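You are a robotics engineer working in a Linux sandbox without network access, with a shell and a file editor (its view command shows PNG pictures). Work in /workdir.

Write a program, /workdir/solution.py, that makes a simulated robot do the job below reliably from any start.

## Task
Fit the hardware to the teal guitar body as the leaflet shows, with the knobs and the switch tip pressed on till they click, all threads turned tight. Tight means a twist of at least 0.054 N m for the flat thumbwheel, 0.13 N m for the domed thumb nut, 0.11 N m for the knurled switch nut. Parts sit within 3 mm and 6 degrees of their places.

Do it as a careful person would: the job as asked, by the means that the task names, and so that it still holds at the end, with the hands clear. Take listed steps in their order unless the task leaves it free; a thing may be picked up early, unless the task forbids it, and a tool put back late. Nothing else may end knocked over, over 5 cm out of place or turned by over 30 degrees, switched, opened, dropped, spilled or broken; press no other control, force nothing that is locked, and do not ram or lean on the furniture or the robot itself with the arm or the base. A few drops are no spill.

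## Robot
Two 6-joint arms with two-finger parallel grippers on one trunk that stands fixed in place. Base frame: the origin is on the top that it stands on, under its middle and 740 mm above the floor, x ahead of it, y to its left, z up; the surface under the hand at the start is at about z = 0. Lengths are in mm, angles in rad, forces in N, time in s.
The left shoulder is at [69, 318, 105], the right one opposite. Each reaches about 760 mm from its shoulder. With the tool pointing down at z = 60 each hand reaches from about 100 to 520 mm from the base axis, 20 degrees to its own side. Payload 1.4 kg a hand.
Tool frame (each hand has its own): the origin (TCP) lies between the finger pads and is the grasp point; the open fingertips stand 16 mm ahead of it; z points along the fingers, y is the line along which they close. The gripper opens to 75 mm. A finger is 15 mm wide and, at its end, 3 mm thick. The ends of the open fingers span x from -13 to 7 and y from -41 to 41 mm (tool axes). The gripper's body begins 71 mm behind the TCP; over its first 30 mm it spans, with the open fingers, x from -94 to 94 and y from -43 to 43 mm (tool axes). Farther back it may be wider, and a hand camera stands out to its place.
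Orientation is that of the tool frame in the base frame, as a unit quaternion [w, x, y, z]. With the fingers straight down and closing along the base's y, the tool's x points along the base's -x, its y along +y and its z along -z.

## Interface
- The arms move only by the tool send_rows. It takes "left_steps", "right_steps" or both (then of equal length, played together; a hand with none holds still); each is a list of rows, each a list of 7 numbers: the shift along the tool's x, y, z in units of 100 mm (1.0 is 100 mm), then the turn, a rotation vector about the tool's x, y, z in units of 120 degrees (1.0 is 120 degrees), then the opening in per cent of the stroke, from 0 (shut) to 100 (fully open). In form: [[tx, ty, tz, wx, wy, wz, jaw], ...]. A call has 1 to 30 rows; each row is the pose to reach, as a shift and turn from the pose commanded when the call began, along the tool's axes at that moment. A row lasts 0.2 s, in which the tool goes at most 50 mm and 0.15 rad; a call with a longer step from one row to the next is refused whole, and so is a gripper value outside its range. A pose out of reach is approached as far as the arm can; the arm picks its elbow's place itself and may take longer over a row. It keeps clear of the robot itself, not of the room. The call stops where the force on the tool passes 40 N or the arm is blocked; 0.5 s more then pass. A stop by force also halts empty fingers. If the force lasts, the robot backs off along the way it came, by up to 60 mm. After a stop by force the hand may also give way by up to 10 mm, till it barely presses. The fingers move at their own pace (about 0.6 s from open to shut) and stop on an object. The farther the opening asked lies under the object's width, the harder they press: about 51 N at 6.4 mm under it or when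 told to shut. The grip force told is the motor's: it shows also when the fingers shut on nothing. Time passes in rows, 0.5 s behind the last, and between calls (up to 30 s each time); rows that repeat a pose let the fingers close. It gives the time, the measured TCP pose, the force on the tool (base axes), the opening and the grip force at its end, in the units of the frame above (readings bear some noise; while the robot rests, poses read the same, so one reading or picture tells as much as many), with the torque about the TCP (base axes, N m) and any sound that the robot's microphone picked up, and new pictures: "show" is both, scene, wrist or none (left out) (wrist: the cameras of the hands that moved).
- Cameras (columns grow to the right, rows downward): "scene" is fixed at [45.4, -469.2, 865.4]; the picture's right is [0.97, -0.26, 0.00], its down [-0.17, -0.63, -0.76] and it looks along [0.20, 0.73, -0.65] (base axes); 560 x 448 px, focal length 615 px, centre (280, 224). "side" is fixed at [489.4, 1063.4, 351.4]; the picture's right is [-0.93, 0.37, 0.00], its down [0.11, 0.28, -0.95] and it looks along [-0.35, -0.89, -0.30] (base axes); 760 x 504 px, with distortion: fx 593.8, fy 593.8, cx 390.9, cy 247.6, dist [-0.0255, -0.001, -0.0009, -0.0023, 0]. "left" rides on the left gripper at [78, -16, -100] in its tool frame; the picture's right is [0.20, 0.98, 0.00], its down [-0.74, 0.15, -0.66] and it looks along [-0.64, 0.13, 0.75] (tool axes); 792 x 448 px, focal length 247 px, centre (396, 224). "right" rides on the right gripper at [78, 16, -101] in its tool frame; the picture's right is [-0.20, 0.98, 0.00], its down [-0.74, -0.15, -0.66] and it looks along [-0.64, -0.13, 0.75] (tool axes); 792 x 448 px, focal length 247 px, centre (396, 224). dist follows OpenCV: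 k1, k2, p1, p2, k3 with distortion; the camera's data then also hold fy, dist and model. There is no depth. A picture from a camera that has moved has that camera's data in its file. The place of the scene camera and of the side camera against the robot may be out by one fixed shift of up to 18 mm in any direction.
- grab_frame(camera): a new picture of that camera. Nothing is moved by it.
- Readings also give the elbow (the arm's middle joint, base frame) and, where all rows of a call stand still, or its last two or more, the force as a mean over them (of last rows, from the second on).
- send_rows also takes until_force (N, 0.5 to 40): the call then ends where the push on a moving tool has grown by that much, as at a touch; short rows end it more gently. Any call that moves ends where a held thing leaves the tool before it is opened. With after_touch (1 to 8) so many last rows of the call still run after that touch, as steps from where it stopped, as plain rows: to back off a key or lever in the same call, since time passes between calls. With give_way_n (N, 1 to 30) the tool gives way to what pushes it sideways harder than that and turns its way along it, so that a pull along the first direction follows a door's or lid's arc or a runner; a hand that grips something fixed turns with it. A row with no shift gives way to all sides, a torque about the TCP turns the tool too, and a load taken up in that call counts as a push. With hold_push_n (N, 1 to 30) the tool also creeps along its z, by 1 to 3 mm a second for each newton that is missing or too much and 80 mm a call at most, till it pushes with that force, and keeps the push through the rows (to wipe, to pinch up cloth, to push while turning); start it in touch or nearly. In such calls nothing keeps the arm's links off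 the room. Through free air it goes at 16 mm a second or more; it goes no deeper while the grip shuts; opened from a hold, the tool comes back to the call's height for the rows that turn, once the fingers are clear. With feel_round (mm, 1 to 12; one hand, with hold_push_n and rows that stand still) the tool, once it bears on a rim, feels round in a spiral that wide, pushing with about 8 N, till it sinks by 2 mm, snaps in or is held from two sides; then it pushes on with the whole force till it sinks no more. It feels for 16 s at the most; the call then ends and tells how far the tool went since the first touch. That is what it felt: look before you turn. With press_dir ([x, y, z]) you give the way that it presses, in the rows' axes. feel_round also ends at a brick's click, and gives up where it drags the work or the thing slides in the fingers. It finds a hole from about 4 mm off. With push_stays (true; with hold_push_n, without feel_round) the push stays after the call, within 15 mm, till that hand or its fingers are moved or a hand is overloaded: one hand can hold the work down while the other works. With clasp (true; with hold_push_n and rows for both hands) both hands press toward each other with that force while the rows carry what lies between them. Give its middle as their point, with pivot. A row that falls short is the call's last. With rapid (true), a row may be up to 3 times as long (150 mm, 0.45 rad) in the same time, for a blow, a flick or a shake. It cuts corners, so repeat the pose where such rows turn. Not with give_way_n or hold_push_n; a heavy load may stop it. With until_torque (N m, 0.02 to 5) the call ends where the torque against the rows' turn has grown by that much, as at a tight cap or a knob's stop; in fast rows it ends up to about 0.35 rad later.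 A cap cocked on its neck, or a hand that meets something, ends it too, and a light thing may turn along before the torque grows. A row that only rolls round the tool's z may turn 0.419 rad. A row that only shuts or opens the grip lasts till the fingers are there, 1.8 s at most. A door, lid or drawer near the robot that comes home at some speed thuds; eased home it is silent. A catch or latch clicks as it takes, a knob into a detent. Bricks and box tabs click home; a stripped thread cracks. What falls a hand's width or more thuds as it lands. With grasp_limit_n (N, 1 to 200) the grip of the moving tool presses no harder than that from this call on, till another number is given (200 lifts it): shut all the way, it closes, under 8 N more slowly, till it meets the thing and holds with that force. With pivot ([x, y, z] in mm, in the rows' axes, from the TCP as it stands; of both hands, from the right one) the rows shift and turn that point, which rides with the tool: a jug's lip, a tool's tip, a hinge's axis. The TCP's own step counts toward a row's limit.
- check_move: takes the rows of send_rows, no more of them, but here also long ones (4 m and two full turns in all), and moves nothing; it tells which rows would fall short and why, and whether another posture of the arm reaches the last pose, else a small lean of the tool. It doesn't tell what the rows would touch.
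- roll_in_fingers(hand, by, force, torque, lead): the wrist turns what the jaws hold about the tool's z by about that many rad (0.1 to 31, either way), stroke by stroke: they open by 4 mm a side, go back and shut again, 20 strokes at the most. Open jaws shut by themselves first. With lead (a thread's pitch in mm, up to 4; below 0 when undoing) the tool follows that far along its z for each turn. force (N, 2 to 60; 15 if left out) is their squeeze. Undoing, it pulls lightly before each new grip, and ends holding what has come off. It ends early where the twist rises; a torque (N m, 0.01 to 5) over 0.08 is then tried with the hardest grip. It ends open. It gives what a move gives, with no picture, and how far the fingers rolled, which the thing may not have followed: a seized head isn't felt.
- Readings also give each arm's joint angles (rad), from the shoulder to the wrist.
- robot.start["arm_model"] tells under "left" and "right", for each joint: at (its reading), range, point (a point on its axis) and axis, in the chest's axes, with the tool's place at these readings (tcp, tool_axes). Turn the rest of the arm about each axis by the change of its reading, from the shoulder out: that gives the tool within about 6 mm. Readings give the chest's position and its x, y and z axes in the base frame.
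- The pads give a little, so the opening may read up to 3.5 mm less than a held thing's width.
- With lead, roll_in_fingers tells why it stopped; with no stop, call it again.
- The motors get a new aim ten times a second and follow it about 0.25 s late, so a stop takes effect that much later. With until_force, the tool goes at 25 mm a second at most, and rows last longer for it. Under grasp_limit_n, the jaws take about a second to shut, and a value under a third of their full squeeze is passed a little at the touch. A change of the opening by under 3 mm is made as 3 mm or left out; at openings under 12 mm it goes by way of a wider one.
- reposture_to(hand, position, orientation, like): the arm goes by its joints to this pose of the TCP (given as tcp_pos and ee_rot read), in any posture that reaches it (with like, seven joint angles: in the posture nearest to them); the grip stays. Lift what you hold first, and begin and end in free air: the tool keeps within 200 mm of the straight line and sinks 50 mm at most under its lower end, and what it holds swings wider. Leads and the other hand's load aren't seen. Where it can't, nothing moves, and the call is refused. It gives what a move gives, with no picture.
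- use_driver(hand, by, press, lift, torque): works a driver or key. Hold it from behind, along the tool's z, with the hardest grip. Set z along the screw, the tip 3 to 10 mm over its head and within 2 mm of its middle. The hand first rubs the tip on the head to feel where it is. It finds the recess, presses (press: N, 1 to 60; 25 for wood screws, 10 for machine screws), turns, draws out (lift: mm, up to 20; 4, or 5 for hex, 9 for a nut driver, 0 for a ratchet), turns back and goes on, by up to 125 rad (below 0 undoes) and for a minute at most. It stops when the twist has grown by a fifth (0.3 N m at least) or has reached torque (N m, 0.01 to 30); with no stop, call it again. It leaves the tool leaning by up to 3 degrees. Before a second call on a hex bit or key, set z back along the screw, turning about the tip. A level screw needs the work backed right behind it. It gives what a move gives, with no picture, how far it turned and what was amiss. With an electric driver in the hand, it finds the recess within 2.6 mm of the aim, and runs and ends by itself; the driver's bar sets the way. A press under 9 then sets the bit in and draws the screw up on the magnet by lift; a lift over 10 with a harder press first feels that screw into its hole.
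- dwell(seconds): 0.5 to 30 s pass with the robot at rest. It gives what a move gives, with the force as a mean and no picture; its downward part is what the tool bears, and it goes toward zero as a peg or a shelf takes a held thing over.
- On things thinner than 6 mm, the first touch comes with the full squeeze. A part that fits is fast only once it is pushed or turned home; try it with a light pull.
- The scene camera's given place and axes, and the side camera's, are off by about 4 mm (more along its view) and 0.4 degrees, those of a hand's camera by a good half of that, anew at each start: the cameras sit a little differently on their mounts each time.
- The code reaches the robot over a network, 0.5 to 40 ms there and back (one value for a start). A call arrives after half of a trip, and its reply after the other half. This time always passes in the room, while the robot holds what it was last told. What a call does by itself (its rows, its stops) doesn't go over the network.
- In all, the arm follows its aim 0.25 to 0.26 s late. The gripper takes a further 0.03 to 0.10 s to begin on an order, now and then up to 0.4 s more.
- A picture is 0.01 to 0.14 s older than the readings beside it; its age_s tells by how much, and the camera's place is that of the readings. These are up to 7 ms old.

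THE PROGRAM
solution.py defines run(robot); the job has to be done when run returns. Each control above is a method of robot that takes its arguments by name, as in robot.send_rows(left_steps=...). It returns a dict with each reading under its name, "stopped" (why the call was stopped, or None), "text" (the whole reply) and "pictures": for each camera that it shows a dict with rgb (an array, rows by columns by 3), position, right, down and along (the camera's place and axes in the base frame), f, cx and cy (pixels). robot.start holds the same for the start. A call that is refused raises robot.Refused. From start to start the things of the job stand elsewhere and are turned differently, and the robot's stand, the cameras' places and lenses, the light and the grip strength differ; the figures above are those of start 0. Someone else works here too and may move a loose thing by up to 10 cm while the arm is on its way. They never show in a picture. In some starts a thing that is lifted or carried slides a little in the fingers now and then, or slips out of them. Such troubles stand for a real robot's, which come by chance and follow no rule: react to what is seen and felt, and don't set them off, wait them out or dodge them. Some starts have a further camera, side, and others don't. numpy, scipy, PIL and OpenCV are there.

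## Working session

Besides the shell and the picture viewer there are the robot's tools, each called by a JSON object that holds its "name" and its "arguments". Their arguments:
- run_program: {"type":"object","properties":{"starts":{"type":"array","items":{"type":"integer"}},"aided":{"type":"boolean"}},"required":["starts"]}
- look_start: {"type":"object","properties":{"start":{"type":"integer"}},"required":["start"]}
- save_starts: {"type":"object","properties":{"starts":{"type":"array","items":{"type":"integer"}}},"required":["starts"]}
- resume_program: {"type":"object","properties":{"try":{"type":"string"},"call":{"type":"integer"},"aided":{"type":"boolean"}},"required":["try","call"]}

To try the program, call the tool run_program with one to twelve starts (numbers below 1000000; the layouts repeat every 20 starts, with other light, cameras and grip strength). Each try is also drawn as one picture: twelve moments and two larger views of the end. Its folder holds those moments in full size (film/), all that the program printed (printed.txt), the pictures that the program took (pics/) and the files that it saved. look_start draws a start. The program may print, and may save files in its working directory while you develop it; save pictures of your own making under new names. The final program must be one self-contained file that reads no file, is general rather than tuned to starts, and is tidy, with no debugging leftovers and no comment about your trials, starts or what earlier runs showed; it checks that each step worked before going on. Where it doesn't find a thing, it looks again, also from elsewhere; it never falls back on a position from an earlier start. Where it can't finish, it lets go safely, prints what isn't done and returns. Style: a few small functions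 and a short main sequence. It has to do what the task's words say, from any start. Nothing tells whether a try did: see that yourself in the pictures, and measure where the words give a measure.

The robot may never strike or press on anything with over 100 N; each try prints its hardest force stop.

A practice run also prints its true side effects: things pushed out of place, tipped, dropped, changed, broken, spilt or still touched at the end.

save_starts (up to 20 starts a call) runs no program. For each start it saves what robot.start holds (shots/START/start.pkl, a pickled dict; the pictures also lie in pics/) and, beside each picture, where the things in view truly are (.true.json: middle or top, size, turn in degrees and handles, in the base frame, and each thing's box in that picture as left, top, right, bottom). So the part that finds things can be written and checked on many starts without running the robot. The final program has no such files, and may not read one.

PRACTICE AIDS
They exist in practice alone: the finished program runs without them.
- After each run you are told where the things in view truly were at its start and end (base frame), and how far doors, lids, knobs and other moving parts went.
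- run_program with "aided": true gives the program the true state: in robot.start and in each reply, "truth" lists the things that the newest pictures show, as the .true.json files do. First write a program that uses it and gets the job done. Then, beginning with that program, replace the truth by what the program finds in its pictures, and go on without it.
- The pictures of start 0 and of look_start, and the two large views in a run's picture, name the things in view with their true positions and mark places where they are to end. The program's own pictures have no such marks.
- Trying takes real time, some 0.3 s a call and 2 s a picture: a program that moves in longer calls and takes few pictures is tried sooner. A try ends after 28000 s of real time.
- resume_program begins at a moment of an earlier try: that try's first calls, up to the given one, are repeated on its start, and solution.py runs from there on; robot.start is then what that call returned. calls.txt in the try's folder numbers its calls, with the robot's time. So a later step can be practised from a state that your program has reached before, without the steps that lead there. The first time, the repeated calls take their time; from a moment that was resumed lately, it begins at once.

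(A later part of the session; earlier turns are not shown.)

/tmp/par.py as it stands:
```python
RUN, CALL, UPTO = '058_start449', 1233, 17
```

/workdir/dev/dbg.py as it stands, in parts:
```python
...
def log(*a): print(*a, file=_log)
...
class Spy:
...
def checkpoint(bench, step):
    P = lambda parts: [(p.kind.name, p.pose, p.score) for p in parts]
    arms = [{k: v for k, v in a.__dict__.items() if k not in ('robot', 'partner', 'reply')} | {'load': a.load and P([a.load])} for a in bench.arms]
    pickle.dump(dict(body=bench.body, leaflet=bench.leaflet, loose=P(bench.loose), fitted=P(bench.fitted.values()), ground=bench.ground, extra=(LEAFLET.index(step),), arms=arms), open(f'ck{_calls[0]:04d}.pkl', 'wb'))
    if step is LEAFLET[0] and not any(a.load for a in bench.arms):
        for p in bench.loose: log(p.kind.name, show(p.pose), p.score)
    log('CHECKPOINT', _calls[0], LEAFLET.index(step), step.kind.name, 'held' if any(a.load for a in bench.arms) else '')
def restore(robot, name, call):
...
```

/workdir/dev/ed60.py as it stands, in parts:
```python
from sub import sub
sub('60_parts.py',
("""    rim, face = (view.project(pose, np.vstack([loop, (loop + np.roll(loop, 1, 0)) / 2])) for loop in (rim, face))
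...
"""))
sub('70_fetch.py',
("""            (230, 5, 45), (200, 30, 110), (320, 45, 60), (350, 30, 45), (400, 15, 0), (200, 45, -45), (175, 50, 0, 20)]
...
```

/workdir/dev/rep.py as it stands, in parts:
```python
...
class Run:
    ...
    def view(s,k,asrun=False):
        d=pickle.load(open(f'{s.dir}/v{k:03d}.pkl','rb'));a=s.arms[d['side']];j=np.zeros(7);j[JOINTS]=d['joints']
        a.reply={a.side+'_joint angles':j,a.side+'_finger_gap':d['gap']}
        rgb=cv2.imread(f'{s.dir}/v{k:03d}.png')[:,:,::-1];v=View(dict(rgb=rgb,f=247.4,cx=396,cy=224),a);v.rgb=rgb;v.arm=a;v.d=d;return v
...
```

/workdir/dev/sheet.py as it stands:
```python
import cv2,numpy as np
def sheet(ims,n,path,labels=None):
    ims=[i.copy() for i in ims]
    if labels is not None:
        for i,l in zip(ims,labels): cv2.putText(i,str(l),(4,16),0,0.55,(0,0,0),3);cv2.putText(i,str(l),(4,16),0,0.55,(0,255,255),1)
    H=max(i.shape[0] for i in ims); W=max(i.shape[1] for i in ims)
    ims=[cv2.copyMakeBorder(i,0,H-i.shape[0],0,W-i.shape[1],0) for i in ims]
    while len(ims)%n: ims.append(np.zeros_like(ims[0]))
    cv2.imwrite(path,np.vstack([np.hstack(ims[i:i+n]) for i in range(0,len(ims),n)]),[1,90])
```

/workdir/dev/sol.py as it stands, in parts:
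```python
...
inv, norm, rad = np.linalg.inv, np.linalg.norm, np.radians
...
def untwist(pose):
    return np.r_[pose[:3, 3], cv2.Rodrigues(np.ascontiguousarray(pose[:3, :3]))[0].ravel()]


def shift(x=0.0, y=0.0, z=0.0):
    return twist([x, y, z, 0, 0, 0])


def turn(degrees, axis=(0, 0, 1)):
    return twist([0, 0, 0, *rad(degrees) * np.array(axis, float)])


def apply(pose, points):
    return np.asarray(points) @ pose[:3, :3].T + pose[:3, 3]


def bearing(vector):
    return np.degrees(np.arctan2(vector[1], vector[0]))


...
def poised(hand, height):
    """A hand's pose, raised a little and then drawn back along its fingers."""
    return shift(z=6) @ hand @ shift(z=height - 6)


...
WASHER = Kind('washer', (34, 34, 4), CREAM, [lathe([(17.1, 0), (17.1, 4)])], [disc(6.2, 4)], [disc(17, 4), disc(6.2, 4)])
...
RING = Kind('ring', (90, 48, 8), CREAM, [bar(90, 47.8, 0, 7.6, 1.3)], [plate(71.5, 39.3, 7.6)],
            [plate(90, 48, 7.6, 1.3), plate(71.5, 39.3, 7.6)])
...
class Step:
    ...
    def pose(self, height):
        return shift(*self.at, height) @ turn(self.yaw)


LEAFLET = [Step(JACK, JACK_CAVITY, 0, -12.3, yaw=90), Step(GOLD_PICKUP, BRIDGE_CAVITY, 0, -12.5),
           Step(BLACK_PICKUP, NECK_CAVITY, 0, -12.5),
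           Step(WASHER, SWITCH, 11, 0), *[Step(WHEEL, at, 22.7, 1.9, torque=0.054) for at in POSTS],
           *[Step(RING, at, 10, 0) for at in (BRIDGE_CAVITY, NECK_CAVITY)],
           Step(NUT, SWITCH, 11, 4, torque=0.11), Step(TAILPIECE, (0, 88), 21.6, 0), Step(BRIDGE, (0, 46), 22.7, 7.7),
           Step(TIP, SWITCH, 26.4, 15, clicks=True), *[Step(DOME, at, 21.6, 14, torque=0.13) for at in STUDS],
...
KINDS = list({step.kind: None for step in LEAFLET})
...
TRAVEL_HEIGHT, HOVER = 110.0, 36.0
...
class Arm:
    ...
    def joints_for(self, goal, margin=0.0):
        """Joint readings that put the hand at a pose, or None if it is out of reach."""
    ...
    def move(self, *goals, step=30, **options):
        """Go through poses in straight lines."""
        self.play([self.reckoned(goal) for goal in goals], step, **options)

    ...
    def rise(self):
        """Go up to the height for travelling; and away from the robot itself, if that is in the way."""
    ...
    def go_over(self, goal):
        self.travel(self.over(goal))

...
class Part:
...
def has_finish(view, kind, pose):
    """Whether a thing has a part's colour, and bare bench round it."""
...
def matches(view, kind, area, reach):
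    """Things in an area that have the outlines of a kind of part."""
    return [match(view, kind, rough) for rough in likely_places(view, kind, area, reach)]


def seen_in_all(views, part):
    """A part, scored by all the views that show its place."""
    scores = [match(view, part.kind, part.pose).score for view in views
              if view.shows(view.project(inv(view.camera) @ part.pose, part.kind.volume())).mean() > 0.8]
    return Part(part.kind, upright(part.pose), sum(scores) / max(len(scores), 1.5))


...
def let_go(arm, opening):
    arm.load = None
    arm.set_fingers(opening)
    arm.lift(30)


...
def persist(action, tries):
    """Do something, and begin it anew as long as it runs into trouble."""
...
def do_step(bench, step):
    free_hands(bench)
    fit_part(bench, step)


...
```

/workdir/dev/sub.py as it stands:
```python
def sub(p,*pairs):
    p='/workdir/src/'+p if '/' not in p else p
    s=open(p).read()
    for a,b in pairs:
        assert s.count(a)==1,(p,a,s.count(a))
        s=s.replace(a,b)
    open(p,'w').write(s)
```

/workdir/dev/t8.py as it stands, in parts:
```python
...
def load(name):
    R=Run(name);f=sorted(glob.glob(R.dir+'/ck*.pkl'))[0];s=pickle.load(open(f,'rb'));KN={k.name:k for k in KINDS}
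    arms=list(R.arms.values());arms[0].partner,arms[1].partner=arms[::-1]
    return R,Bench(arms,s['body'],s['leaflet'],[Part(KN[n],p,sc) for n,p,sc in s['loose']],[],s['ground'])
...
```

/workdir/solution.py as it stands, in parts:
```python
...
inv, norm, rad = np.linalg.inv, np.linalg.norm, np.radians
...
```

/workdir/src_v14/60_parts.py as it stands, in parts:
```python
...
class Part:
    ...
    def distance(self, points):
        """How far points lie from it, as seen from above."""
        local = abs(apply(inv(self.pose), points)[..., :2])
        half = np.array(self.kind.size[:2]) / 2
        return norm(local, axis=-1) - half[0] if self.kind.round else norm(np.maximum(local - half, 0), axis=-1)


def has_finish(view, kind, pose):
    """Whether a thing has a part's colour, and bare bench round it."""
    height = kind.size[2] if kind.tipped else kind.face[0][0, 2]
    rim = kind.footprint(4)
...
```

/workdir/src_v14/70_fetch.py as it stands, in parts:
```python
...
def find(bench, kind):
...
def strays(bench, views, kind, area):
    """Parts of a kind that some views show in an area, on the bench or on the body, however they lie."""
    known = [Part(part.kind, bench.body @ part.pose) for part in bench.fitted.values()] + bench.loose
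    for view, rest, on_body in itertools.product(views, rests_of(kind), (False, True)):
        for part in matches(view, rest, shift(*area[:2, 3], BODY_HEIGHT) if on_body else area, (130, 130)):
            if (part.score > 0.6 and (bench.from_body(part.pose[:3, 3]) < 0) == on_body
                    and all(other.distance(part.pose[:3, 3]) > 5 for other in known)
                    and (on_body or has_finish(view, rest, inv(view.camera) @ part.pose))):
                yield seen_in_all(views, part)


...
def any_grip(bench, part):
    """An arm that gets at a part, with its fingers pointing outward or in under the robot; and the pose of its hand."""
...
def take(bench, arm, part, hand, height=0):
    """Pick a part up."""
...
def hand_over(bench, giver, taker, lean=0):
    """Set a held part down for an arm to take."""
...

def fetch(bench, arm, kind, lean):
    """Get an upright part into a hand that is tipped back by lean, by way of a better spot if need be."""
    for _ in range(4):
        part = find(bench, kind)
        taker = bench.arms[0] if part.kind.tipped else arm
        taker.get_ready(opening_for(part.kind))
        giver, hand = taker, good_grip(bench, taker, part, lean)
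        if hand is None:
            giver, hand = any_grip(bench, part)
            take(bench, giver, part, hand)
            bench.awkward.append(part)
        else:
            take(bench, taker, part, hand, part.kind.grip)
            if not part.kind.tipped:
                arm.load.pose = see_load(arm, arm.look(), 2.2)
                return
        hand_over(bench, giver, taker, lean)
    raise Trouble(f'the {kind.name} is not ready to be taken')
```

```bash
cd /workdir/dev; cat vw.py; echo ------; cat e_res.py; echo ------; cat e_drop.py; echo -----; cat build.py; echo -----; cat final.py; echo ----; cat res.sh; cat sub.py; cat ../src/40_arm.py
```

```text
from rep import *
# usage: vw.py run k1 k2 ... : crops round the fingertips
R=Run(sys.argv[1]);ims=[];ks=[int(k) for k in sys.argv[2:]]
for k in ks:
    v=R.view(k);im=canvas(v,2,.75);u=v.project(inv(v.arm.mount),[0,0,0])*2
    ims.append(cv2.getRectSubPix(im,(300,260),(float(u[0]),float(u[1])+20)))
sheet(ims,min(5,len(ks)),'../view/a.jpg',[str(k) for k in ks])
------
def run(robot):
    robot = Spy(robot)
    bench, k = restore(robot, RUN, CALL)
    try:
        if any(arm.load for arm in bench.arms):
            try: fit_part(bench, LEAFLET[k])
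            except Trouble as trouble: log('TROUBLE', trouble); persist(lambda: do_step(bench, LEAFLET[k]), 8)
            k += 1
        for step in LEAFLET[k:UPTO]:
            checkpoint(bench, step)
            persist(lambda: do_step(bench, step), 8)
    except Exception: log(traceback.format_exc())
------
# experiment: let every part fall once while it is carried, and see what the recovery makes of it
import random
_armed = [None]; _dropped = set(); _step = [None]
_play, _take, _look_round = Arm.play, take, look_round
def play(self, waypoints, step=47, **options):
    if self.load and _armed[0] and not options:
        poses = [self.reading]
        for w in waypoints: poses += line(poses[-1], w, step, 0.14)
        poses = poses[:30]
        high = [k for k, p in enumerate(poses) if k and p[2, 3] > 95]
        if high and (_armed[0] == 'rise' or len(high) >= 3):
            k = high[0] if _armed[0] == 'rise' else min(random.choice(high), random.choice(high)) if random.random() < 0.5 else random.choice(high)
            rows = self.rows(poses[0], poses[1:k + 2] + ([] if k + 1 < len(poses) else [poses[-1]]))
            rows[-1][6] = min(100, (self.load.kind.size[1] + 16) / 0.75)
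            log('DROP', self.load.kind.name, _armed[0], 'row', k, 'of', len(poses) - 1, 'part', show(self.hand_at(self.joints) @ self.load.pose))
            _armed[0] = None; _dropped.add(_step[0])
            self.reply = self.robot.send_rows(**{self.side + '_steps': rows})
            log('DROPPED at', show(self.hand @ self.load.pose), 'tilt %.0f' % tilt(self.hand @ self.load.pose))
            raise Trouble('the held thing left the tool')
    return _play(self, waypoints, step, **options)
Arm.play = play
def take(bench, arm, part, hand, height=0):
    _take(bench, arm, part, hand, height)
    direct = traceback.extract_stack()[-2].line.count('kind.grip')
    if _step[0] not in _dropped and (direct or random.random() < 0.5) and _step[0] in DROPS:
        _armed[0] = 'rise' if random.random() < 0.3 else 'swing'
def look_round(bench, arm, kind, *heading):
    spot, first = arm.hand[:2, 3], _n[0] + 1
    known = [(p.kind.name, p.pose) for p in bench.loose]
    _look_round(bench, arm, kind, *heading)
    got = bench.loose[0] if len(bench.loose) > len(known) else None
    truth = [t for t in _truth[0] or [] if norm(np.array(t['centre'][:2]) - spot) < 200 and kind.name.split()[-1][:4] in t['name'] and (kind.name.split()[0][:4] in t['name'])]
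    pickle.dump(dict(spot=spot, views=(first, _n[0]), kind=kind.name, known=known, truth=truth, table=arm.table, body=bench.body), open(f'lr{first:03d}.pkl', 'wb'))
    log('ROUND', kind.name, 't', arm.reply['time_s'], 'views', first, 'seen', got and (got.kind.tipped, got.pose[:3, 3].round(), round(bearing(got.pose[:3, 0])), round(float(got.score), 2)), 'truth', [(t['centre'], t['tilt']) for t in truth])
def run(robot):
    robot = Spy(robot)
    random.seed(int(sum(robot.start['left_tcp_pos']) * 10) + SEED)
    arms = [Arm(robot, 'left'), Arm(robot, 'right')]
    arms[0].partner, arms[1].partner = arms[::-1]
    try:
        bench = persist(lambda: set_up(arms), 2)
        for k, step in enumerate(LEAFLET):
            checkpoint(bench, step); _step[0] = k
            try:
                persist(lambda: do_step(bench, step), 5)
                log('RESULT', k, step.kind.name, 'ok', k in _dropped)
            except Lost as reason:
                log('RESULT', k, step.kind.name, 'LOST', reason)
                if not is_on(bench, step): bench.fitted.append(Part(step.kind, step.pose(step.seat)))
            _armed[0] = None
        withdraw(arms, bench)
    except Exception: log(traceback.format_exc()); print('CRASH')
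-----
import glob,sys,os
root=os.path.dirname(os.path.dirname(os.path.abspath(__file__)))
src=''.join(open(f).read() for f in sorted(glob.glob(root+'/src/[0-9]*.py')))
open(root+'/dev/sol.py','w').write(src)
extra=''.join('\n\n'+open(f).read() for f in sys.argv[1:])
open(root+'/solution.py','w').write(src+extra)
-----
# the clean build: the sources without their logging lines
import glob,re,ast
src=''.join(open(f).read() for f in sorted(glob.glob('/workdir/src/[0-9]*.py')))
src=''.join(l for l in src.splitlines(True) if not re.match(r'\s*(log|checkpoint|calibrated)\(',l))
ast.parse(src);assert not re.search(r'(?<![.\w])(log|checkpoint|calibrated|show)\(',src)
open('/workdir/solution.py','w').write(src);print(len(src.splitlines()),'lines, widest',max(map(len,src.splitlines())))
----
# usage: res.sh RUN CALL UPTO [file]
cd /workdir/dev; echo "RUN, CALL, UPTO = '$1', $2, $3" > /tmp/par.py; python3 build.py dbg.py /tmp/par.py ${4:-e_res.py}
def sub(p,*pairs):
    p='/workdir/src/'+p if '/' not in p else p
    s=open(p).read()
    for a,b in pairs:
        assert s.count(a)==1,(p,a,s.count(a))
        s=s.replace(a,b)
    open(p,'w').write(s)


# ------------------------------------------------------------------ arms

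JOINTS = [0, 1, 3, 4, 5, 6]
STROKE = 75.0
ROW_UNITS = np.r_[[100] * 3, rad([120] * 3)]
TRAVEL_HEIGHT, HOVER = 110.0, 36.0
SWING_RADIUS = 430.0    # within which a hand and its load pass clear of the leaflet
BERTH = 12.0
MAST_ROOM = 75.0        # between the mast on the origin and the middle of a forearm or wrist
LEAST_BEND = 0.55       # rad; with a straighter elbow the hand wanders
PARKING = {'left': 40, 'right': 0}
LINK_MASSES = np.array([0, 1.5, 1.0, 0.5, 0.4, 0.8])
# Joint offsets, sag per N m, the hand's seat and the arm's foot, as far as they are likely to be off.
LIKELY_ERRORS = np.r_[rad([2] * 6), rad([0.3] * 6), spread(0.5, 0.5, 0.5, 0.3, 0.3), spread(0.5, 0.5, 0.5, 0.1, 0.1)]


def squared(pose):
    """The pose with exactly square axes."""
    left, _, right = np.linalg.svd(pose[:3, :3])
    return np.block([[left @ right, pose[:3, 3:]], [pose[3]]])


class Arm:
    """One arm. Its poses are true ones: the errors of its readings are allowed for."""
    clicked = False     # whether the last part that was set on its place has clicked home, and not popped out again

    def __init__(self, robot, side):
        self.robot, self.side, self.reply = robot, side, robot.start
        model, chest = robot.start['arm_model'][side], np.array(robot.start['chest position'])
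        self.zero, self.limits, self.pivots, self.axes = (np.array(model[key], float)[JOINTS]
                                                          for key in ('at', 'range', 'point', 'axis'))
        self.pivots += chest
        self.limits[2, 0] = LEAST_BEND
        self.flange = shift(*model['tcp'] + chest)
        self.flange[:3, :3] = np.transpose(model['tool_axes'])
        self.flange = squared(self.flange) @ inv(TCP)
        picture = robot.start['pictures'][side]
        camera = shift(*picture['position'])
        camera[:3, :3] = np.c_[picture['right'], picture['down'], picture['along']]
        self.mount = inv(self.reading) @ squared(camera)
        self.errors = np.zeros(len(LIKELY_ERRORS))
        self.opening, self.partner = STROKE, None
        self.table = 0.0    # the height at which its fingertips meet the bench
        self.load = None    # the part that it holds, in the hand's frame
        self.taken = None   # the pose in which it took that

    joints = property(lambda self: np.array(self.reply[self.side + '_joint angles'])[JOINTS])
    gap = property(lambda self: self.reply[self.side + '_finger_gap'])
    force = property(lambda self: np.array(self.reply[self.side + '_contact_force']))
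    reading = property(lambda self: self.chain(self.joints)[0])
    hand = property(lambda self: self.hand_at(self.joints))
    foot = property(lambda self: self.pivots[0, :2])

    def chain(self, joints):
        """The hand's pose, the joints' axes and points on them, as the robot reckons them."""
        pose, axes, pivots = np.eye(4), [], []
        for angle, axis, pivot in zip(joints - self.zero, self.axes, self.pivots):
            axes.append(pose[:3, :3] @ axis)
            pivots.append(apply(pose, pivot))
            step = twist([0, 0, 0, *axis * angle])
            step[:3, 3] = pivot - step[:3, :3] @ pivot
            pose = pose @ step
        return pose @ self.flange, np.array(axes), np.array(pivots)

    def hand_at(self, joints):
        offsets, sag, seat, foot = self.errors.reshape(4, 6)
        pose, axes, pivots = self.chain(joints)
        centres = (pivots + np.vstack([pivots[1:], apply(pose, [-10, 0, 75])])) / 2
        levers = np.triu(np.ones((6, 6))) * LINK_MASSES
        moments = levers @ centres - levers.sum(1)[:, None] * pivots
        torques = (axes * np.cross(moments, [0, 0, -9.81e-3])).sum(1)
        pose = self.chain(joints + offsets + sag * torques)[0] @ twist(seat)
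        return shift(*self.foot) @ twist(foot) @ shift(*-self.foot) @ pose

    def joints_for(self, goal, margin=0.0):
        """Joint readings that put the hand at a pose, or None if it is out of reach."""
        if norm(goal[:2, 3] - self.foot) > 680:
            return None
        out = bearing(goal[:2, 3] - self.foot)
        roll = (bearing(goal[:3, 0]) - out + 180) % 360 - 180
        joints = np.array([rad(out) * self.axes[0, 2], 0.5, 1.4, 1.2, 1.57, rad(roll) * np.sign(self.axes[5, 2])])
        for _ in range(25):
            pose, (_, axes, pivots) = self.hand_at(joints), self.chain(joints)
            error = np.r_[goal[:3, 3] - pose[:3, 3], 200 * untwist(goal @ inv(pose))[3:]]
            if norm(error) < 0.05:
                inside = (joints > self.limits[:, 0] + margin) & (joints < self.limits[:, 1] - margin)
                return joints if inside.all() else None
            slopes = np.c_[np.cross(axes, pose[:3, 3] - pivots), 200 * axes].T
            step = np.linalg.solve(slopes.T @ slopes + 10 * np.eye(6), slopes.T @ error)
            joints = joints + step / max(1, abs(step).max() / 0.4)
        return None

    def underside(self, goal, opening):
        """Points on the hand at a pose, and under its wrist."""
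        wrist = [disc(35, z - 42, x, y)[::5] for x, y, z in self.chain(self.solve(goal))[2][3:]]
        return np.vstack([apply(goal, hand_points(opening)), *wrist])

    def to_robot(self, pose):
        """The way from a pose to the nearest thing of the robot's that stands on the bench."""
        return min((foot - pose[:2, 3] for foot in (self.foot, self.partner.foot, np.zeros(2))), key=norm)

    def from_mast(self, joints):
        """The room to spare between the mast and the arm, from its elbow on."""
        pivots = self.chain(joints + self.errors[:6])[2]
        return norm(np.linspace(pivots[2:-1, :2], pivots[3:, :2], 12), axis=2).min() - MAST_ROOM

    def rows(self, start, poses):
        moves = [np.zeros(6)]
        for pose in poses:
            move = untwist(inv(start @ TCP) @ pose @ TCP)
            if norm(move[3:] - moves[-1][3:]) > np.pi:
                move[3:] *= 1 - 2 * np.pi / norm(move[3:])
            moves.append(move)
        return [[*map(float, move / ROW_UNITS), self.opening / STROKE * 100] for move in moves[1:]]

    def play(self, waypoints, step=47, **options):
        """Command straight lines through poses, given as the robot reckons them, in rows no longer than step.
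        The arm keeps its present lag."""
        poses = [self.reading]
        for waypoint in waypoints:
            poses += line(poses[-1], waypoint, step, 0.42 if options.get('rapid') else 0.14)
        for first in range(0, len(poses) - 1, 30):
            rows = self.rows(poses[first], poses[first + 1:first + 31])
            try:
                self.reply = self.robot.send_rows(**{self.side + '_steps': rows}, **options)
            except self.robot.Refused as refusal:
                raise Trouble(f'a move was refused: {refusal}')
            for sound in re.findall('snap|click|pop', self.reply['text'].partition('heard:')[2]):
                Arm.clicked = sound != 'pop'
            if self.reply['stopped'] and 'until_torque' in options and 'torque' in self.reply['stopped']:
                return
            if self.reply['stopped']:
                raise Trouble(f"the {self.side} hand {self.reply['stopped']}")
            if 'leant on' in self.reply['text']:
                raise Cramped(f'the {self.side} arm has touched something')
            if 'would meet' in self.reply['text'] and norm((self.reading - poses[:first + 31][-1])[:3, 3]) > 12:
                raise Cramped(f'the robot is in the way of its {self.side} hand')

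    def solve(self, goal):
        joints = self.joints_for(goal, -0.2)
        if joints is None:
            raise Trouble('a pose is out of reach')
        return joints

    def reckoned(self, goal):
        return self.chain(self.solve(goal))[0]

    def move(self, *goals, step=30, **options):
        """Go through poses in straight lines."""
        self.play([self.reckoned(goal) for goal in goals], step, **options)

    def slant(self, goal):
        """A small turn of every joint that raises the hand 9 mm over a pose, and tilts it as little as that allows."""
        joints = self.solve(goal)
        pose, axes, pivots = self.chain(joints)
        tilts = np.array(list(itertools.product(span(4), repeat=3)))
        slopes = np.c_[np.cross(axes, pose[:3, 3] - pivots), axes].T
        turns = np.linalg.solve(slopes, np.c_[np.zeros_like(tilts) + [0, 0, 9], rad(tilts)].T).T
        beyond = np.maximum(self.limits[:, 0] - joints - 3 * turns, joints + 3 * turns - self.limits[:, 1]).max(1)
        least = np.minimum(np.degrees(abs(turns)).min(1), 0.8)
        return turns[np.argmax(least - norm(tilts, axis=1) / 20 - 9 * np.maximum(beyond + 0.02, 0))]

    def steer(self, aim, sight):
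        """Come down on a pose from above. Every joint keeps turning one way, so that its friction stays the same,
        and the aim is corrected by sight on the way."""
        slant = self.slant(aim())
        self.swing(self.solve(aim()) + 3 * slant)
        for share, rows in ((2, 2), (1, 4), (0.35, 4), (0, 3)):
            route = np.linspace(self.joints, self.solve(aim()) + share * slant, rows + 1)
            self.play([self.chain(joints)[0] for joints in route[1:]])
            if 0 < share < 2:
                sight()
        log('    off', show(inv(aim()) @ self.hand))

    def berth(self, goal):
        """How far the hand stays from meeting the robot itself if it comes down on a pose: BERTH at most,
        and minus infinity if it cannot get there."""
        way, stages = self.to_robot(goal) / norm(self.to_robot(goal)), []
        for nearer, height in ((0, HOVER), (0, 6), (0, 0), (BERTH / 3, 0), (BERTH / 1.5, 0), (BERTH, 0)):
            pose = shift(*nearer * way) @ (poised(goal, height) if height else goal)
            stages.append(self.joints_for(pose, 0 if nearer else 0.04))
            if stages[-1] is None:
                return -np.inf
        room = min(BERTH, *map(self.from_mast, stages[:3]))
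        if room < 0:
            return -np.inf
        if not self.partner.load:
            self.partner.park()
        try:
            route = [*np.linspace(self.over(self.hand), self.over(goal), 6), *stages]
            rows = self.rows(self.reading, [self.chain(joints)[0] for joints in route])
            text = self.robot.check_move(**{self.side + '_steps': rows})['text']
        except (Trouble, self.robot.Refused):
            return -np.inf
        short = re.search(r'short: row (\d+)', text)
        if not short or 'the other arm' in text and self.partner.load:
            return room
        return min(room, {10: 0, 11: BERTH / 3, 12: BERTH / 1.5}.get(int(short[1]), -np.inf))

    def set_fingers(self, opening):
        self.opening = opening
        self.play([self.reading])

    def get_ready(self, opening):
        self.rise()
        self.set_fingers(opening)

    def bearing_down(self, force):
        return dict(hold_push_n=force, press_dir=(-(self.hand @ TCP)[2, :3]).tolist())

    def press(self, force, rows):
        """Sink till the hand bears down with a force."""
        self.play([self.reading] * rows, **self.bearing_down(force))

    def swing(self, joints):
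        """Go by the joints, without dipping on the way."""
        start, poses = self.joints, [self.reading]
        low, high = self.chain(start)[0], self.chain(joints)[0]
        route = []
        for share in np.linspace(0, 1, 121)[1:]:
            between = start + share * (joints - start)
            pose = self.chain(between)[0]
            dip = low[2, 3] + share * (high[2, 3] - low[2, 3]) - pose[2, 3]
            between[1] -= max(dip, 0) / max(norm(pose[:2, 3] - self.foot), 150)
            route.append(self.chain(between)[0])
        for pose, following in zip(route, route[1:]):
            if len(line(poses[-1], following, 24 if self.load else 45, 0.138)) > 1:
                poses.append(pose)
        self.play(poses[1:] + [high])

    def lift(self, height):
        """Draw the hand back along its fingers, as far as the robot itself leaves room."""
        with contextlib.suppress(Cramped):
            self.swing(self.aloft(self.hand @ shift(z=height)))

    def rise(self):
        """Go up to the height for travelling; and away from the robot itself, if that is in the way."""
        with contextlib.suppress(Trouble):
            if self.hand[2, 3] < HOVER - 10:
                self.lift(HOVER - self.hand[2, 3])
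        try:
            if self.hand[2, 3] < TRAVEL_HEIGHT - 10:
                self.swing(self.over(self.hand))
        except Cramped:
            way = self.to_robot(self.hand)
            self.swing(self.over(shift(*-100 * way / norm(way)) @ self.hand))

    def park(self):
        """Leave the middle of the bench to the other arm."""
        if (PARKING[self.side] - bearing(self.hand[:2, 3] - self.foot)) * np.sign(self.foot[1]) > 10:
            self.cross(self.aloft(shift(*self.foot, TRAVEL_HEIGHT) @ turn(PARKING[self.side]) @ shift(280)))

    def travel(self, joints):
        """Go through free air, with the other arm out of the way."""
        if self.from_mast(joints) < 0:
            raise Cramped(f'the mast is in the way of the {self.side} arm')
        self.partner.park()
        self.cross(joints)

    def cross(self, joints):
        """Rise and swing across the bench, drawn in if it is a long way round."""
        self.rise()
        if abs(joints[0] - self.joints[0]) > 0.15:
            for pose in (self.hand, self.hand_at(joints)):
                out = pose[:2, 3] - self.foot
                if norm(out) > SWING_RADIUS + 35:
                    self.swing(self.aloft(shift(*out * (SWING_RADIUS / norm(out) - 1)) @ pose))
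        self.swing(joints)

    def over(self, goal):
        """Joints for travelling over a pose, or beside it if it is close to the arm's foot."""
        out = goal[:2, 3] - self.foot
        return self.aloft(shift(*out * max(0, 200 / norm(out) - 1), TRAVEL_HEIGHT - goal[2, 3]) @ goal)

    def go_over(self, goal):
        self.travel(self.over(goal))

    def aloft(self, goal):
        """Joints that hold the hand at a pose, leaning and rolling as much as that takes."""
        for pose, lean in itertools.product((goal, upright(goal)), [*range(0, 60, 4), *range(-4, -30, -4)]):
            joints = self.joints_for(pointed(pose, goal[:2, 3] - self.foot, lean), np.r_[[0.04] * 5, -2])
            if joints is not None:
                return np.clip(joints, self.limits[:, 0] + 0.04, self.limits[:, 1] - 0.04)
        raise Trouble('a pose is out of reach')

    def look(self):
        return View(self.robot.grab_frame(camera=self.side)['pictures'][self.side], self)
```

```bash
cd /workdir/dev; cat rep.py | head -60; cat > /tmp/t499.py <<'E'
from rep import *
R=Run('065_start499')
vs=[R.view(k) for k in range(69,74)]
s=pickle.load(open('/workdir/runs/065_start499/ck0214.pkl','rb'))
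KN={k.name:k for k in KINDS}
loose=[Part(KN[n],p,sc) for n,p,sc in s['loose']]
for p in loose:
    if p.kind is RING: print('ring',untwist(p.pose).round(2))
area=shift(*vs[0].arm.hand[:2,3],2)
print(area[:3,3])
for v in vs:
    for part in matches(v,WASHER,area,(130,130)):
        if part.score>0.55:
            print(part.pose[:3,3].round(),round(part.score,2),has_finish(v,WASHER,inv(v.camera)@part.pose),round(seen_in_all(vs,part).score,2),[apply(inv(r.pose),part.pose[:3,3]).round(1) for r in loose if r.kind is RING])
E
PYTHONPATH=.:$PYTHONPATH python3 /tmp/t499.py
```

```text
from sol import *
from sheet import sheet
import pickle,glob,time,sys,re
np.set_printoptions(precision=2,suppress=True,linewidth=200)
def show(T): return untwist(T)*[1,1,1,57.296,57.296,57.296]
class Rob: pass
class Run:
    def __init__(s,name):
        s.dir=glob.glob(f'../runs/{name}*')[0];r=Rob();r.start=pickle.load(open(s.dir+'/start.pkl','rb'));s.arms={h:Arm(r,h) for h in('left','right')}
        try:
            s.body,cal,s.ncal=pickle.load(open(s.dir+'/cal.pkl','rb'))
            for a,(e,m) in zip(s.arms.values(),cal):a.errors,a.mount=e,m
        except FileNotFoundError: pass
        s.n=len(glob.glob(s.dir+'/v*.png'))
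    def view(s,k,asrun=False):
        d=pickle.load(open(f'{s.dir}/v{k:03d}.pkl','rb'));a=s.arms[d['side']];j=np.zeros(7);j[JOINTS]=d['joints']
        a.reply={a.side+'_joint angles':j,a.side+'_finger_gap':d['gap']}
        rgb=cv2.imread(f'{s.dir}/v{k:03d}.png')[:,:,::-1];v=View(dict(rgb=rgb,f=247.4,cx=396,cy=224),a);v.rgb=rgb;v.arm=a;v.d=d;return v
def canvas(v,s=1,gamma=1):return cv2.resize(np.ascontiguousarray((255*(v.rgb[:,:,::-1]/255.)**gamma).astype(np.uint8)),None,fx=s,fy=s,interpolation=cv2.INTER_CUBIC)
def dots(im,v,shape,T,s=1,col=(0,0,255),screens=(),body=False):
    P,n=v.outline(shape,T,screens,body)
    for u in (v.project(T,P)+.5)*s-.5: cv2.circle(im,tuple(np.round(u*16).astype(int)),8 if s<3 else 14,col,-1,cv2.LINE_AA,4)
import json
NAMES={'open black pickup':'black pickup','cream pickup ring':'ring','covered gold pickup':'gold pickup','saddle bridge':'bridge','tailpiece':'tailpiece','jack plate':'jack plate','cream switch washer':'washer','flat thumbwheel':'thumbwheel','domed thumb nut':'domed nut','black knob':'black knob','orange knob':'orange knob'}
def truth(start):
    out={}
    for f in glob.glob(f'../shots/{start%20}/pics/*.true.json'):
        for t in json.load(open(f))['things']:
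            if t['name'] in NAMES: out[(t['name'],*t['centre'])]=(NAMES[t['name']],shift(*t['centre'][:2])@turn(t['yaw']+(90 if t['size'][1]>t['size'][0]+5 else 0)),t['size'][2])
    return list(out.values())
SURV=[f'012_start{s}' for s in(21,22,24,25,27,28,29,30)]+['011_start3','011_start6']
def startof(R):return int(R.dir.split('start')[-1])
ring [475.89 386.51   1.06   0.     0.     1.53]
ring [395.98 411.98   1.57   0.     0.     1.77]
[355.83 345.56   2.  ]
[396. 406.   2.] 0.94 True 0.95 [array([15.5, 81.1,  0.7]), array([-6.2,  1.6,  0.1])]
[395. 404.   2.] 0.96 True 0.95 [array([14.3, 81.6,  0.8]), array([-7.2,  2.5,  0.2])]
[396. 404.   2.] 0.96 True 0.95 [array([14.3, 80.3,  0.7]), array([-7.5,  1.2,  0.2])]
[396. 405.   2.] 0.97 True 0.95 [array([14.6, 80.6,  0.8]), array([-7.2,  1.4,  0.2])]
[396. 406.   2.] 0.94 True 0.95 [array([15.9, 81.2,  0.8]), array([-5.8,  1.7,  0.3])]
```

```bash
cd /workdir/dev; cp ../solution.py ../solution_clean_v14.py; cat > /tmp/ed70.py <<'E'
from sub import sub
sub('60_parts.py',("""        return norm(local, axis=-1) - half[0] if self.kind.round else norm(np.maximum(local - half, 0), axis=-1)
""","""        return norm(local, axis=-1) - half[0] if self.kind.round else norm(np.maximum(local - half, 0), axis=-1)

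    def surrounds(self, part):
        \"\"\"Whether it is a ring that a small part has fallen into.\"\"\"
        return self.kind is RING and part.kind.small and (abs((inv(self.pose) @ part.pose)[:2, 3]) < [32, 16]).all()
"""))
sub('70_fetch.py',("""all(other.distance(part.pose[:3, 3]) > 5 for other in known)""","""all(other.distance(part.pose[:3, 3]) > 5 or other.surrounds(part) for other in known)"""),
("""def fetch(bench, arm, kind, lean):""","""def uncover(bench, part):
    \"\"\"Move a ring aside if a part lies in it.\"\"\"
    for ring in [other for other in bench.loose if other.surrounds(part)]:
        arm, hand = any_grip(bench, ring)
        take(bench, arm, ring, hand)
        hand_over(bench, arm, arm)


def fetch(bench, arm, kind, lean):"""),
("""        part = find(bench, kind)
        taker =""","""        part = find(bench, kind)
        uncover(bench, part)
        taker ="""))
E
PYTHONPATH=.:$PYTHONPATH python3 /tmp/ed70.py && bash res.sh 065_start499 214 9
```

```text
(no output)
```

{"name": "resume_program", "arguments": {"try": "065_start499", "call": 214}}

```text
start 499: the program ran to its end; ended at 711 s after 339 calls; force stops 0; side effects: none; picture: runs/066_start499/film.png
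truly, at the start (base frame, mm): open black pickup middle [174.0, 426.0, 13.0], turned -31.0 degrees; cream pickup ring middle [382.0, 417.0, 4.0], turned 13.0 degrees; covered gold pickup middle [289.0, 400.0, 13.0], turned -13.0 degrees; cream pickup ring middle [462.0, 393.0, 4.0], turned -1.0 degrees; saddle bridge middle [416.0, 561.0, 7.0], turned 2.0 degrees; tailpiece middle [503.0, 580.0, 7.0], turned -32.0 degrees; jack plate middle [375.0, 605.0, 9.0], turned -92.0 degrees; cream switch washer middle [308.0, 496.0, 2.0], turned -77.0 degrees; flat thumbwheel middle [118.0, 630.0, 3.0], turned -74.0 degrees; domed thumb nut middle [175.0, 586.0, 7.0], turned -99.0 degrees; flat thumbwheel middle [230.0, 619.0, 3.0], turned -61.0 degrees; domed thumb nut middle [136.0, 562.0, 7.0], turned -110.0 degrees; black knob middle [262.0, 562.0, 8.0], turned -88.0 degrees; black knob middle [313.0, 582.0, 8.0], turned -73.0 degrees; orange knob middle [189.0, 528.0, 8.0], turned -111.0 degrees; orange knob middle [238.0, 478.0, 8.0], turned -81.0 degrees
truly, at the end (base frame, mm): open black pickup middle [344.0, 88.0, 42.0], turned -90.0 degrees; cream pickup ring middle [344.0, 88.0, 47.0], turned -90.0 degrees; covered gold pickup middle [344.0, 166.0, 42.0], turned -90.0 degrees; cream pickup ring middle [343.0, 166.0, 47.0], turned -90.0 degrees; saddle bridge middle [416.0, 561.0, 7.0], turned 2.0 degrees; tailpiece middle [503.0, 580.0, 7.0], turned -32.0 degrees; jack plate middle [266.0, 133.0, 40.0], turned 89.0 degrees; cream switch washer middle [416.0, 75.0, 45.0], turned 115.0 degrees; domed thumb nut middle [175.0, 586.0, 7.0], turned -99.0 degrees; flat thumbwheel middle [308.0, 211.0, 48.0], turned 131.0 degrees; domed thumb nut middle [136.0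, 562.0, 7.0], turned -110.0 degrees; black knob middle [262.0, 562.0, 8.0], turned -88.0 degrees; black knob middle [313.0, 582.0, 8.0], turned -73.0 degrees; orange knob middle [189.0, 528.0, 8.0], turned -111.0 degrees; orange knob middle [238.0, 478.0, 8.0], turned -81.0 degrees; knurled switch nut middle [417.0, 75.0, 50.0], turned -64.0 degrees
```

```bash
cd /workdir; grep -v "^  #\|\[view\|body\|off \[" runs/066_start499/log.txt | cut -c1-200 | head -50; cat runs/066_start499/printed.txt
```

```text
    arm left 0
    ease 0.1704813624573236 216
    held [-0.15  0.07 -0.06] [-0.26  0.1  -0.06 -0.    0.21 -0.  ] like 0.95 sup 0.99
    held [-0.26  0.1  -0.06] [-0.27  0.08 -0.06  0.    0.2  -0.  ] like 0.97 sup 1.00
    held [-0.26  0.1  -0.06] [-0.27  0.09 -0.06  0.    0.2  -0.  ] like 0.97 sup 1.00
    AT [0. 0.] [-0.01 -0.26  3.33]
    at [ 0.12  0.09 -0.32]
    sits [[ 0.84  0.83  0.8   0.75  0.33  0.23]
 [-0.09  1.14  3.86  4.61  9.19 13.41]]
CHECKPOINT 230 4 thumbwheel 
    arm left 0
    spot [246.28 618.36   2.06  -0.     0.     0.02] score 0.90 moved [ 3.85 -3.52] 0
    part [247.1  616.4    4.89  -0.     0.    82.84] like 0.71
    landed True [2.17 1.  ]
    held [-2.17  0.   -0.07] [-1.4   0.03 -0.08 -0.    0.4  -0.  ] like 0.75 sup 0.97
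CHECKPOINT 244 4 thumbwheel held
    ease 0.3210808387698758 252
    held [-1.4   0.03 -0.08] [-1.47  0.03 -0.08 -0.    0.4  -0.  ] like 0.71 sup 0.95
    held [-1.47  0.03 -0.08] [-1.43  0.1  -0.08 -0.    0.4  -0.  ] like 0.72 sup 0.92
    held [-1.47  0.03 -0.08] [-1.45  0.1  -0.08 -0.    0.4  -0.  ] like 0.70 sup 0.93
    AT [0. 0.] [-0.63 -0.33 13.3 ]
    at [-0.12 -0.21  4.16]
    at [-0.3  -0.73  4.17]
    turned 222.5941034083248 222.5941034083248 [0.16, 0.16, 0.07] [  -0.34    0.81    4.51  -13.59   -7.03 -130.14]
    turned 222.3076245107594 444.90172791908424 [0.05, 0.22, 0.05] [  -0.07   -0.66    5.43  -13.55   -6.89 -130.23]
    turned 221.84925827465474 666.750986193739 [0.03, 0.1, 0.09] [  -0.67   -0.84    3.82  -14.06   -6.84 -129.71]
    turned 222.3076245107594 889.0586107044984 [-0.01, -0.04, 0.05] [  -0.76   -1.3     4.79  -13.83   -7.43 -130.11]
    turned 186.44046653556987 1075.4990772400683 [-0.01, -0.19, -0.11] [  0.74  -0.28   3.17 -10.72  -9.76 -94.86]
    turned 8.708958485988509 1084.2080357260568 [0.11, -0.03, -0.07] [-0.37 -0.57  4.37  8.27 -8.88 84.85]
    sits [[ 0.7   0.7   0.48  0.5   0.53  0.22  0.09  0.01 -0.08 -0.1 ]
 [ 2.37  2.65  7.62  9.28 10.3  14.67 17.25 20.36 22.56 24.74]]
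CHECKPOINT 295 5 thumbwheel 
    arm left 0
    spot [134.26 630.9    3.48  -0.     0.01   0.06] score 0.86 moved [ 1.07 -4.47] 0
    part [134.23 629.98   6.91  -0.     0.    11.59] like 0.38
    dropped [(0, 134.0, 629.0, 4.0, 0.92), (0, 133.0, 629.0, 4.0, 0.92), (0, 133.0, 629.0, 4.0, 0.92), (0, 132.0, 631.0, 4.0, 0.92)]
TROUBLE the thumbwheel is no longer where it was
    arm left 0
  cpu 2.5
    dropped [(0, 133.0, 629.0, 4.0, 0.93), (0, 132.0, 630.0, 4.0, 0.93), (0, 133.0, 630.0, 4.0, 0.92), (0, 135.0, 629.0, 4.0, 0.79)]
TROUBLE the thumbwheel is no longer where it was
    arm left 0
  cpu 2.4
    spot [135.94 630.99   3.54   0.     0.     0.06] score 0.94 moved [3.19 2.27] 0
    part [134.02 629.53   6.73  -0.     0.     0.06] like 0.82
    landed True [ 3.43 -0.33]
    held [-3.44  0.   -0.01] [-3.47 -0.01 -0.01  0.    0.12  0.  ] like 0.55 sup 0.79
CHECKPOINT 351 5 thumbwheel held
    ease 0.2864466419349543 240
    held [-3.47 -0.01 -0.01] [-3.68  0.11 -0.01 -0.    0.12  0.  ] like 0.68 sup 0.89
```

View /workdir/runs/066_start499/film.png

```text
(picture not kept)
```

```bash
cd /workdir/dev; cat > e_in.py <<'E'
def run(robot):
    robot = Spy(robot)
    bench, k = restore(robot, RUN, CALL)
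    try:
        for step in [LEAFLET[3], LEAFLET[6]]:
            checkpoint(bench, step)
            persist(lambda: do_step(bench, step), 4)
    except Exception: log(traceback.format_exc())
E
bash res.sh 065_start499 214 4 e_in.py
```

```text
(no output)
```

{"name": "resume_program", "arguments": {"try": "065_start499", "call": 216}}

```text
start 499: the program ran to its end; ended at 365 s after 79 calls; force stops 0; side effects: none; picture: runs/067_start499/film.png
truly, at the start (base frame, mm): open black pickup middle [174.0, 426.0, 13.0], turned -31.0 degrees; cream pickup ring middle [382.0, 417.0, 4.0], turned 13.0 degrees; covered gold pickup middle [289.0, 400.0, 13.0], turned -13.0 degrees; cream pickup ring middle [462.0, 393.0, 4.0], turned -1.0 degrees; saddle bridge middle [416.0, 561.0, 7.0], turned 2.0 degrees; tailpiece middle [503.0, 580.0, 7.0], turned -32.0 degrees; jack plate middle [375.0, 605.0, 9.0], turned -92.0 degrees; cream switch washer middle [308.0, 496.0, 2.0], turned -77.0 degrees; flat thumbwheel middle [118.0, 630.0, 3.0], turned -74.0 degrees; domed thumb nut middle [175.0, 586.0, 7.0], turned -99.0 degrees; flat thumbwheel middle [230.0, 619.0, 3.0], turned -61.0 degrees; domed thumb nut middle [136.0, 562.0, 7.0], turned -110.0 degrees; black knob middle [262.0, 562.0, 8.0], turned -88.0 degrees; black knob middle [313.0, 582.0, 8.0], turned -73.0 degrees; orange knob middle [189.0, 528.0, 8.0], turned -111.0 degrees; orange knob middle [238.0, 478.0, 8.0], turned -81.0 degrees
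truly, at the end (base frame, mm): open black pickup middle [344.0, 88.0, 42.0], turned -90.0 degrees; cream pickup ring middle [382.0, 417.0, 4.0], turned 13.0 degrees; covered gold pickup middle [344.0, 166.0, 42.0], turned -90.0 degrees; cream pickup ring middle [345.0, 165.0, 47.0], turned -90.0 degrees; saddle bridge middle [416.0, 561.0, 7.0], turned 2.0 degrees; tailpiece middle [503.0, 580.0, 7.0], turned -32.0 degrees; jack plate middle [266.0, 133.0, 40.0], turned 89.0 degrees; cream switch washer middle [417.0, 76.0, 45.0], turned 179.0 degrees; flat thumbwheel middle [118.0, 630.0, 3.0], turned -74.0 degrees; domed thumb nut middle [175.0, 586.0, 7.0], turned -99.0 degrees; flat thumbwheel middle [230.0, 619.0, 3.0], turned -61.0 degrees; black knob middle [262.0, 562.0, 8.0], turned -88.0 degrees; black knob middle [313.0, 582.0, 8.0], turned -73.0 degrees; orange knob middle [189.0, 528.0, 8.0], turned -111.0 degrees; orange knob middle [238.0, 478.0, 8.0], turned -81.0 degrees; knurled switch nut middle [377.0, 526.0, 4.0], turned -81.0 degrees
```

```bash
cd /workdir; grep -v "\[view\|body\|off \[" runs/067_start499/log.txt | cut -c1-200 | head -90; cat runs/067_start499/printed.txt
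```

```text
CHECKPOINT 214 3 washer held
  #215 t=286.1 rows l n=1  z=125.7 Fz=0.1 gap=30.3 
  #218 t=291.6 rows l n=20  z=123.2 Fz=-1.2 gap=30.3 
  #219 t=292.9 rows l n=4  z=27.8 Fz=0.3 gap=30.3 
  #220 t=294.6 rows l n=6 {'hold_push_n': 5} z=16.7 Fz=5.6 gap=30.3 
    set down [170.32  39.6    3.06  -0.32  -0.28  -0.08]
  #221 t=295.5 rows l n=1  z=17.2 Fz=5.1 gap=43.2 
  #222 t=296.3 rows l n=1  z=37.1 Fz=-2.6 gap=43.2 
    arm left 0
  #223 t=297.2 rows l n=1  z=50.1 Fz=-0.9 gap=43.2 
  #224 t=298.1 rows l n=2  z=124.1 Fz=-0.7 gap=43.2 
  #225 t=299.1 rows l n=1  z=124.3 Fz=-0.3 gap=48.3 
  #227 t=301.7 rows l n=10  z=126.9 Fz=-1.4 gap=48.3 
  #228 t=303.4 rows l n=6  z=55.1 Fz=1.0 gap=48.3 
    spot [169.51  39.12   1.98   0.02   0.01  -0.01] score 0.92 moved [-0.81 -0.48] 0
  #230 t=304.7 rows l n=3  z=34.0 Fz=0.4 gap=48.3 
  #231 t=305.4 rows l n=1  z=30.3 Fz=1.1 gap=48.3 
  #232 t=306.3 rows l n=2  z=24.7 Fz=0.5 gap=48.3 
  #233 t=307.9 rows l n=5 {'hold_push_n': 3} z=19.2 Fz=4.0 gap=48.3 
    part [169.63  39.5    3.41  -0.    -0.    -0.08] like 0.81
    landed True [ 0.4  -0.24]
  #235 t=309.4 rows l n=1  z=19.2 Fz=3.7 gap=32.4 
  #236 t=310.4 rows l n=2  z=47.2 Fz=-1.8 gap=32.4 
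    held [-0.4   0.   -0.08] [-0.21 -0.03 -0.08  0.    0.25 -0.  ] like 0.77 sup 0.90
CHECKPOINT 237 3 washer held
    ease 0.17038369380466234 216
  #238 t=312.0 rows l n=4  z=127.1 Fz=-1.6 gap=32.4 
  #239 t=314.8 rows l n=11  z=125.9 Fz=-2.1 gap=32.4 
    held [-0.21 -0.03 -0.08] [-0.24  0.05 -0.08  0.    0.25 -0.  ] like 0.96 sup 0.97
  #241 t=315.9 rows l n=2  z=100.8 Fz=-1.3 gap=32.4 
  #242 t=316.8 rows l n=2  z=89.0 Fz=0.7 gap=32.4 
  #243 t=318.2 rows l n=4  z=81.0 Fz=0.9 gap=32.4 
    held [-0.24  0.05 -0.08] [-0.25  0.05 -0.08  0.    0.25 -0.  ] like 0.97 sup 0.99
  #245 t=319.6 rows l n=4  z=76.8 Fz=0.2 gap=32.4 
    held [-0.24  0.05 -0.08] [-0.27  0.04 -0.08  0.    0.25 -0.  ] like 0.97 sup 0.99
  #247 t=320.9 rows l n=3  z=72.1 Fz=0.2 gap=32.4 
  #248 t=322.2 rows l n=4 {'hold_push_n': 4} z=62.6 Fz=0.3 gap=32.4 
    AT [0. 0.] [0.32 0.71 3.91]
  #250 t=323.4 rows l n=3 {'hold_push_n': 5} z=58.4 Fz=1.5 gap=32.4 
    at [-0.42  0.26 -1.14]
  #251 t=324.4 rows l n=1  z=58.7 Fz=2.8 gap=43.2 
  #252 t=325.1 rows l n=1  z=81.6 Fz=-1.7 gap=43.2 
    sits [[ 0.82  0.79  0.77  0.56  0.32  0.2 ]
 [-0.57  1.4   2.88  5.49  8.76 13.77]]
CHECKPOINT 253 6 ring 
    arm left 0
  #254 t=326.1 rows l n=1  z=122.7 Fz=-2.6 gap=43.2 
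  #255 t=327.1 rows l n=1  z=123.1 Fz=-0.1 gap=62.4 
  #257 t=333.7 rows l n=30  z=125.7 Fz=-1.2 gap=62.4 
  #258 t=335.4 rows l n=6  z=52.8 Fz=-0.1 gap=62.4 
    spot [474.88 385.89   1.58   0.04  -0.04  87.95] score 0.91 moved [-1.   -0.62] 0.5055156511038348
  #260 t=336.6 rows l n=2  z=35.8 Fz=1.0 gap=62.4 
  #261 t=337.3 rows l n=1  z=28.8 Fz=0.8 gap=62.4 
  #262 t=338.2 rows l n=2  z=22.3 Fz=1.0 gap=62.4 
  #263 t=339.8 rows l n=5 {'hold_push_n': 3} z=14.5 Fz=4.4 gap=62.4 
    part [475.76 385.8    1.04   0.    -0.    88.07] like 0.89
    landed True [-0.09  0.95]
  #265 t=341.3 rows l n=1  z=14.5 Fz=3.4 gap=46.2 
  #266 t=342.3 rows l n=2  z=38.6 Fz=-1.3 gap=46.2 
    held [ 0.09  0.   -0.11] [ 0.31  0.44 -0.11  0.    0.1   0.29] like 0.85 sup 0.85
CHECKPOINT 267 6 ring held
    ease 0.29670249698941276 0
  #268 t=343.2 rows l n=1  z=49.2 Fz=-0.5 gap=46.2 
  #269 t=344.6 rows l n=4  z=124.1 Fz=-1.7 gap=46.2 
  #270 t=347.7 rows l n=13  z=125.6 Fz=0.3 gap=46.2 
    held [ 0.31  0.44 -0.11] [ 0.27  0.34 -0.11  0.    0.1   0.31] like 0.83 sup 0.78
  #272 t=348.9 rows l n=2  z=103.7 Fz=0.1 gap=46.2 
  #273 t=349.8 rows l n=2  z=90.5 Fz=0.1 gap=46.2 
  #274 t=351.1 rows l n=4  z=78.2 Fz=-0.4 gap=46.2 
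    held [ 0.27  0.34 -0.11] [ 0.33  0.29 -0.11  0.    0.1   0.26] like 0.91 sup 0.88
  #276 t=352.6 rows l n=4  z=75.7 Fz=-0.5 gap=46.2 
    held [ 0.27  0.34 -0.11] [ 0.33  0.33 -0.11  0.    0.1   0.26] like 0.90 sup 0.85
  #278 t=353.8 rows l n=3  z=72.7 Fz=0.8 gap=46.2 
  #279 t=355.2 rows l n=4 {'hold_push_n': 4} z=72.5 Fz=4.5 gap=46.2 
    AT [0. 0.] [ 1.08  0.29 13.05]
  #281 t=356.3 rows l n=2  z=95.7 Fz=-1.4 gap=46.2 
  #282 t=357.2 rows l n=2  z=89.3 Fz=1.5 gap=46.2 
  #283 t=358.5 rows l n=4  z=81.2 Fz=-0.1 gap=46.2 
    held [ 0.27  0.34 -0.11] [ 0.33  0.29 -0.11  0.    0.1   0.24] like 0.91 sup 0.87
  #285 t=360.0 rows l n=4  z=76.0 Fz=-0.6 gap=46.2 
    held [ 0.27  0.34 -0.11] [ 0.33  0.31 -0.11  0.    0.1   0.24] like 0.91 sup 0.90
  #287 t=361.4 rows l n=3  z=72.9 Fz=1.4 gap=46.2 
  #288 t=362.7 rows l n=4 {'hold_push_n': 4} z=62.3 Fz=0.3 gap=46.2 
    AT [-0.5  0. ] [-0.28  0.64  3.06]
  #290 t=363.9 rows l n=3 {'hold_push_n': 5} z=60.2 Fz=4.8 gap=46.2 
    at [-0.44  0.7   0.79]
  #291 t=364.6 rows l n=1  z=59.4 Fz=3.7 gap=57.3 
  #292 t=365.4 rows l n=1  z=80.9 Fz=-0.5 gap=57.3 
    sits [[ 0.95  0.94  0.8   0.78  0.67  0.67]
 [ 0.64  0.78  1.74  2.64 11.71 11.94]]
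```

```bash
cd /workdir/dev; cat > e_in.py <<'E'
def run(robot):
    robot = Spy(robot)
    bench, k = restore(robot, RUN, CALL)
    try:
        arm = bench.arms[0]
        ring = min((p for p in bench.loose if p.kind is RING), key=lambda p: p.place[0])
        for yaw in (90, -90):
            hand = shift(*ring.place, 12) @ turn(bearing(ring.pose[:3, 0]) + yaw) @ shift(y=8) @ inv(arm.load.pose)
            if arm.joints_for(hand) is not None: break
        arm.go_over(hand); arm.move(poised(hand, HOVER), hand)
        load = arm.load; let_go(arm, 44); arm.rise(); arm.load = load
        log('PLACED')
        for step in [LEAFLET[3], LEAFLET[6], LEAFLET[7]]:
            checkpoint(bench, step)
            persist(lambda: do_step(bench, step), 4)
    except Exception: log(traceback.format_exc())
E
bash res.sh 065_start499 214 4 e_in.py
```

```text
(no output)
```

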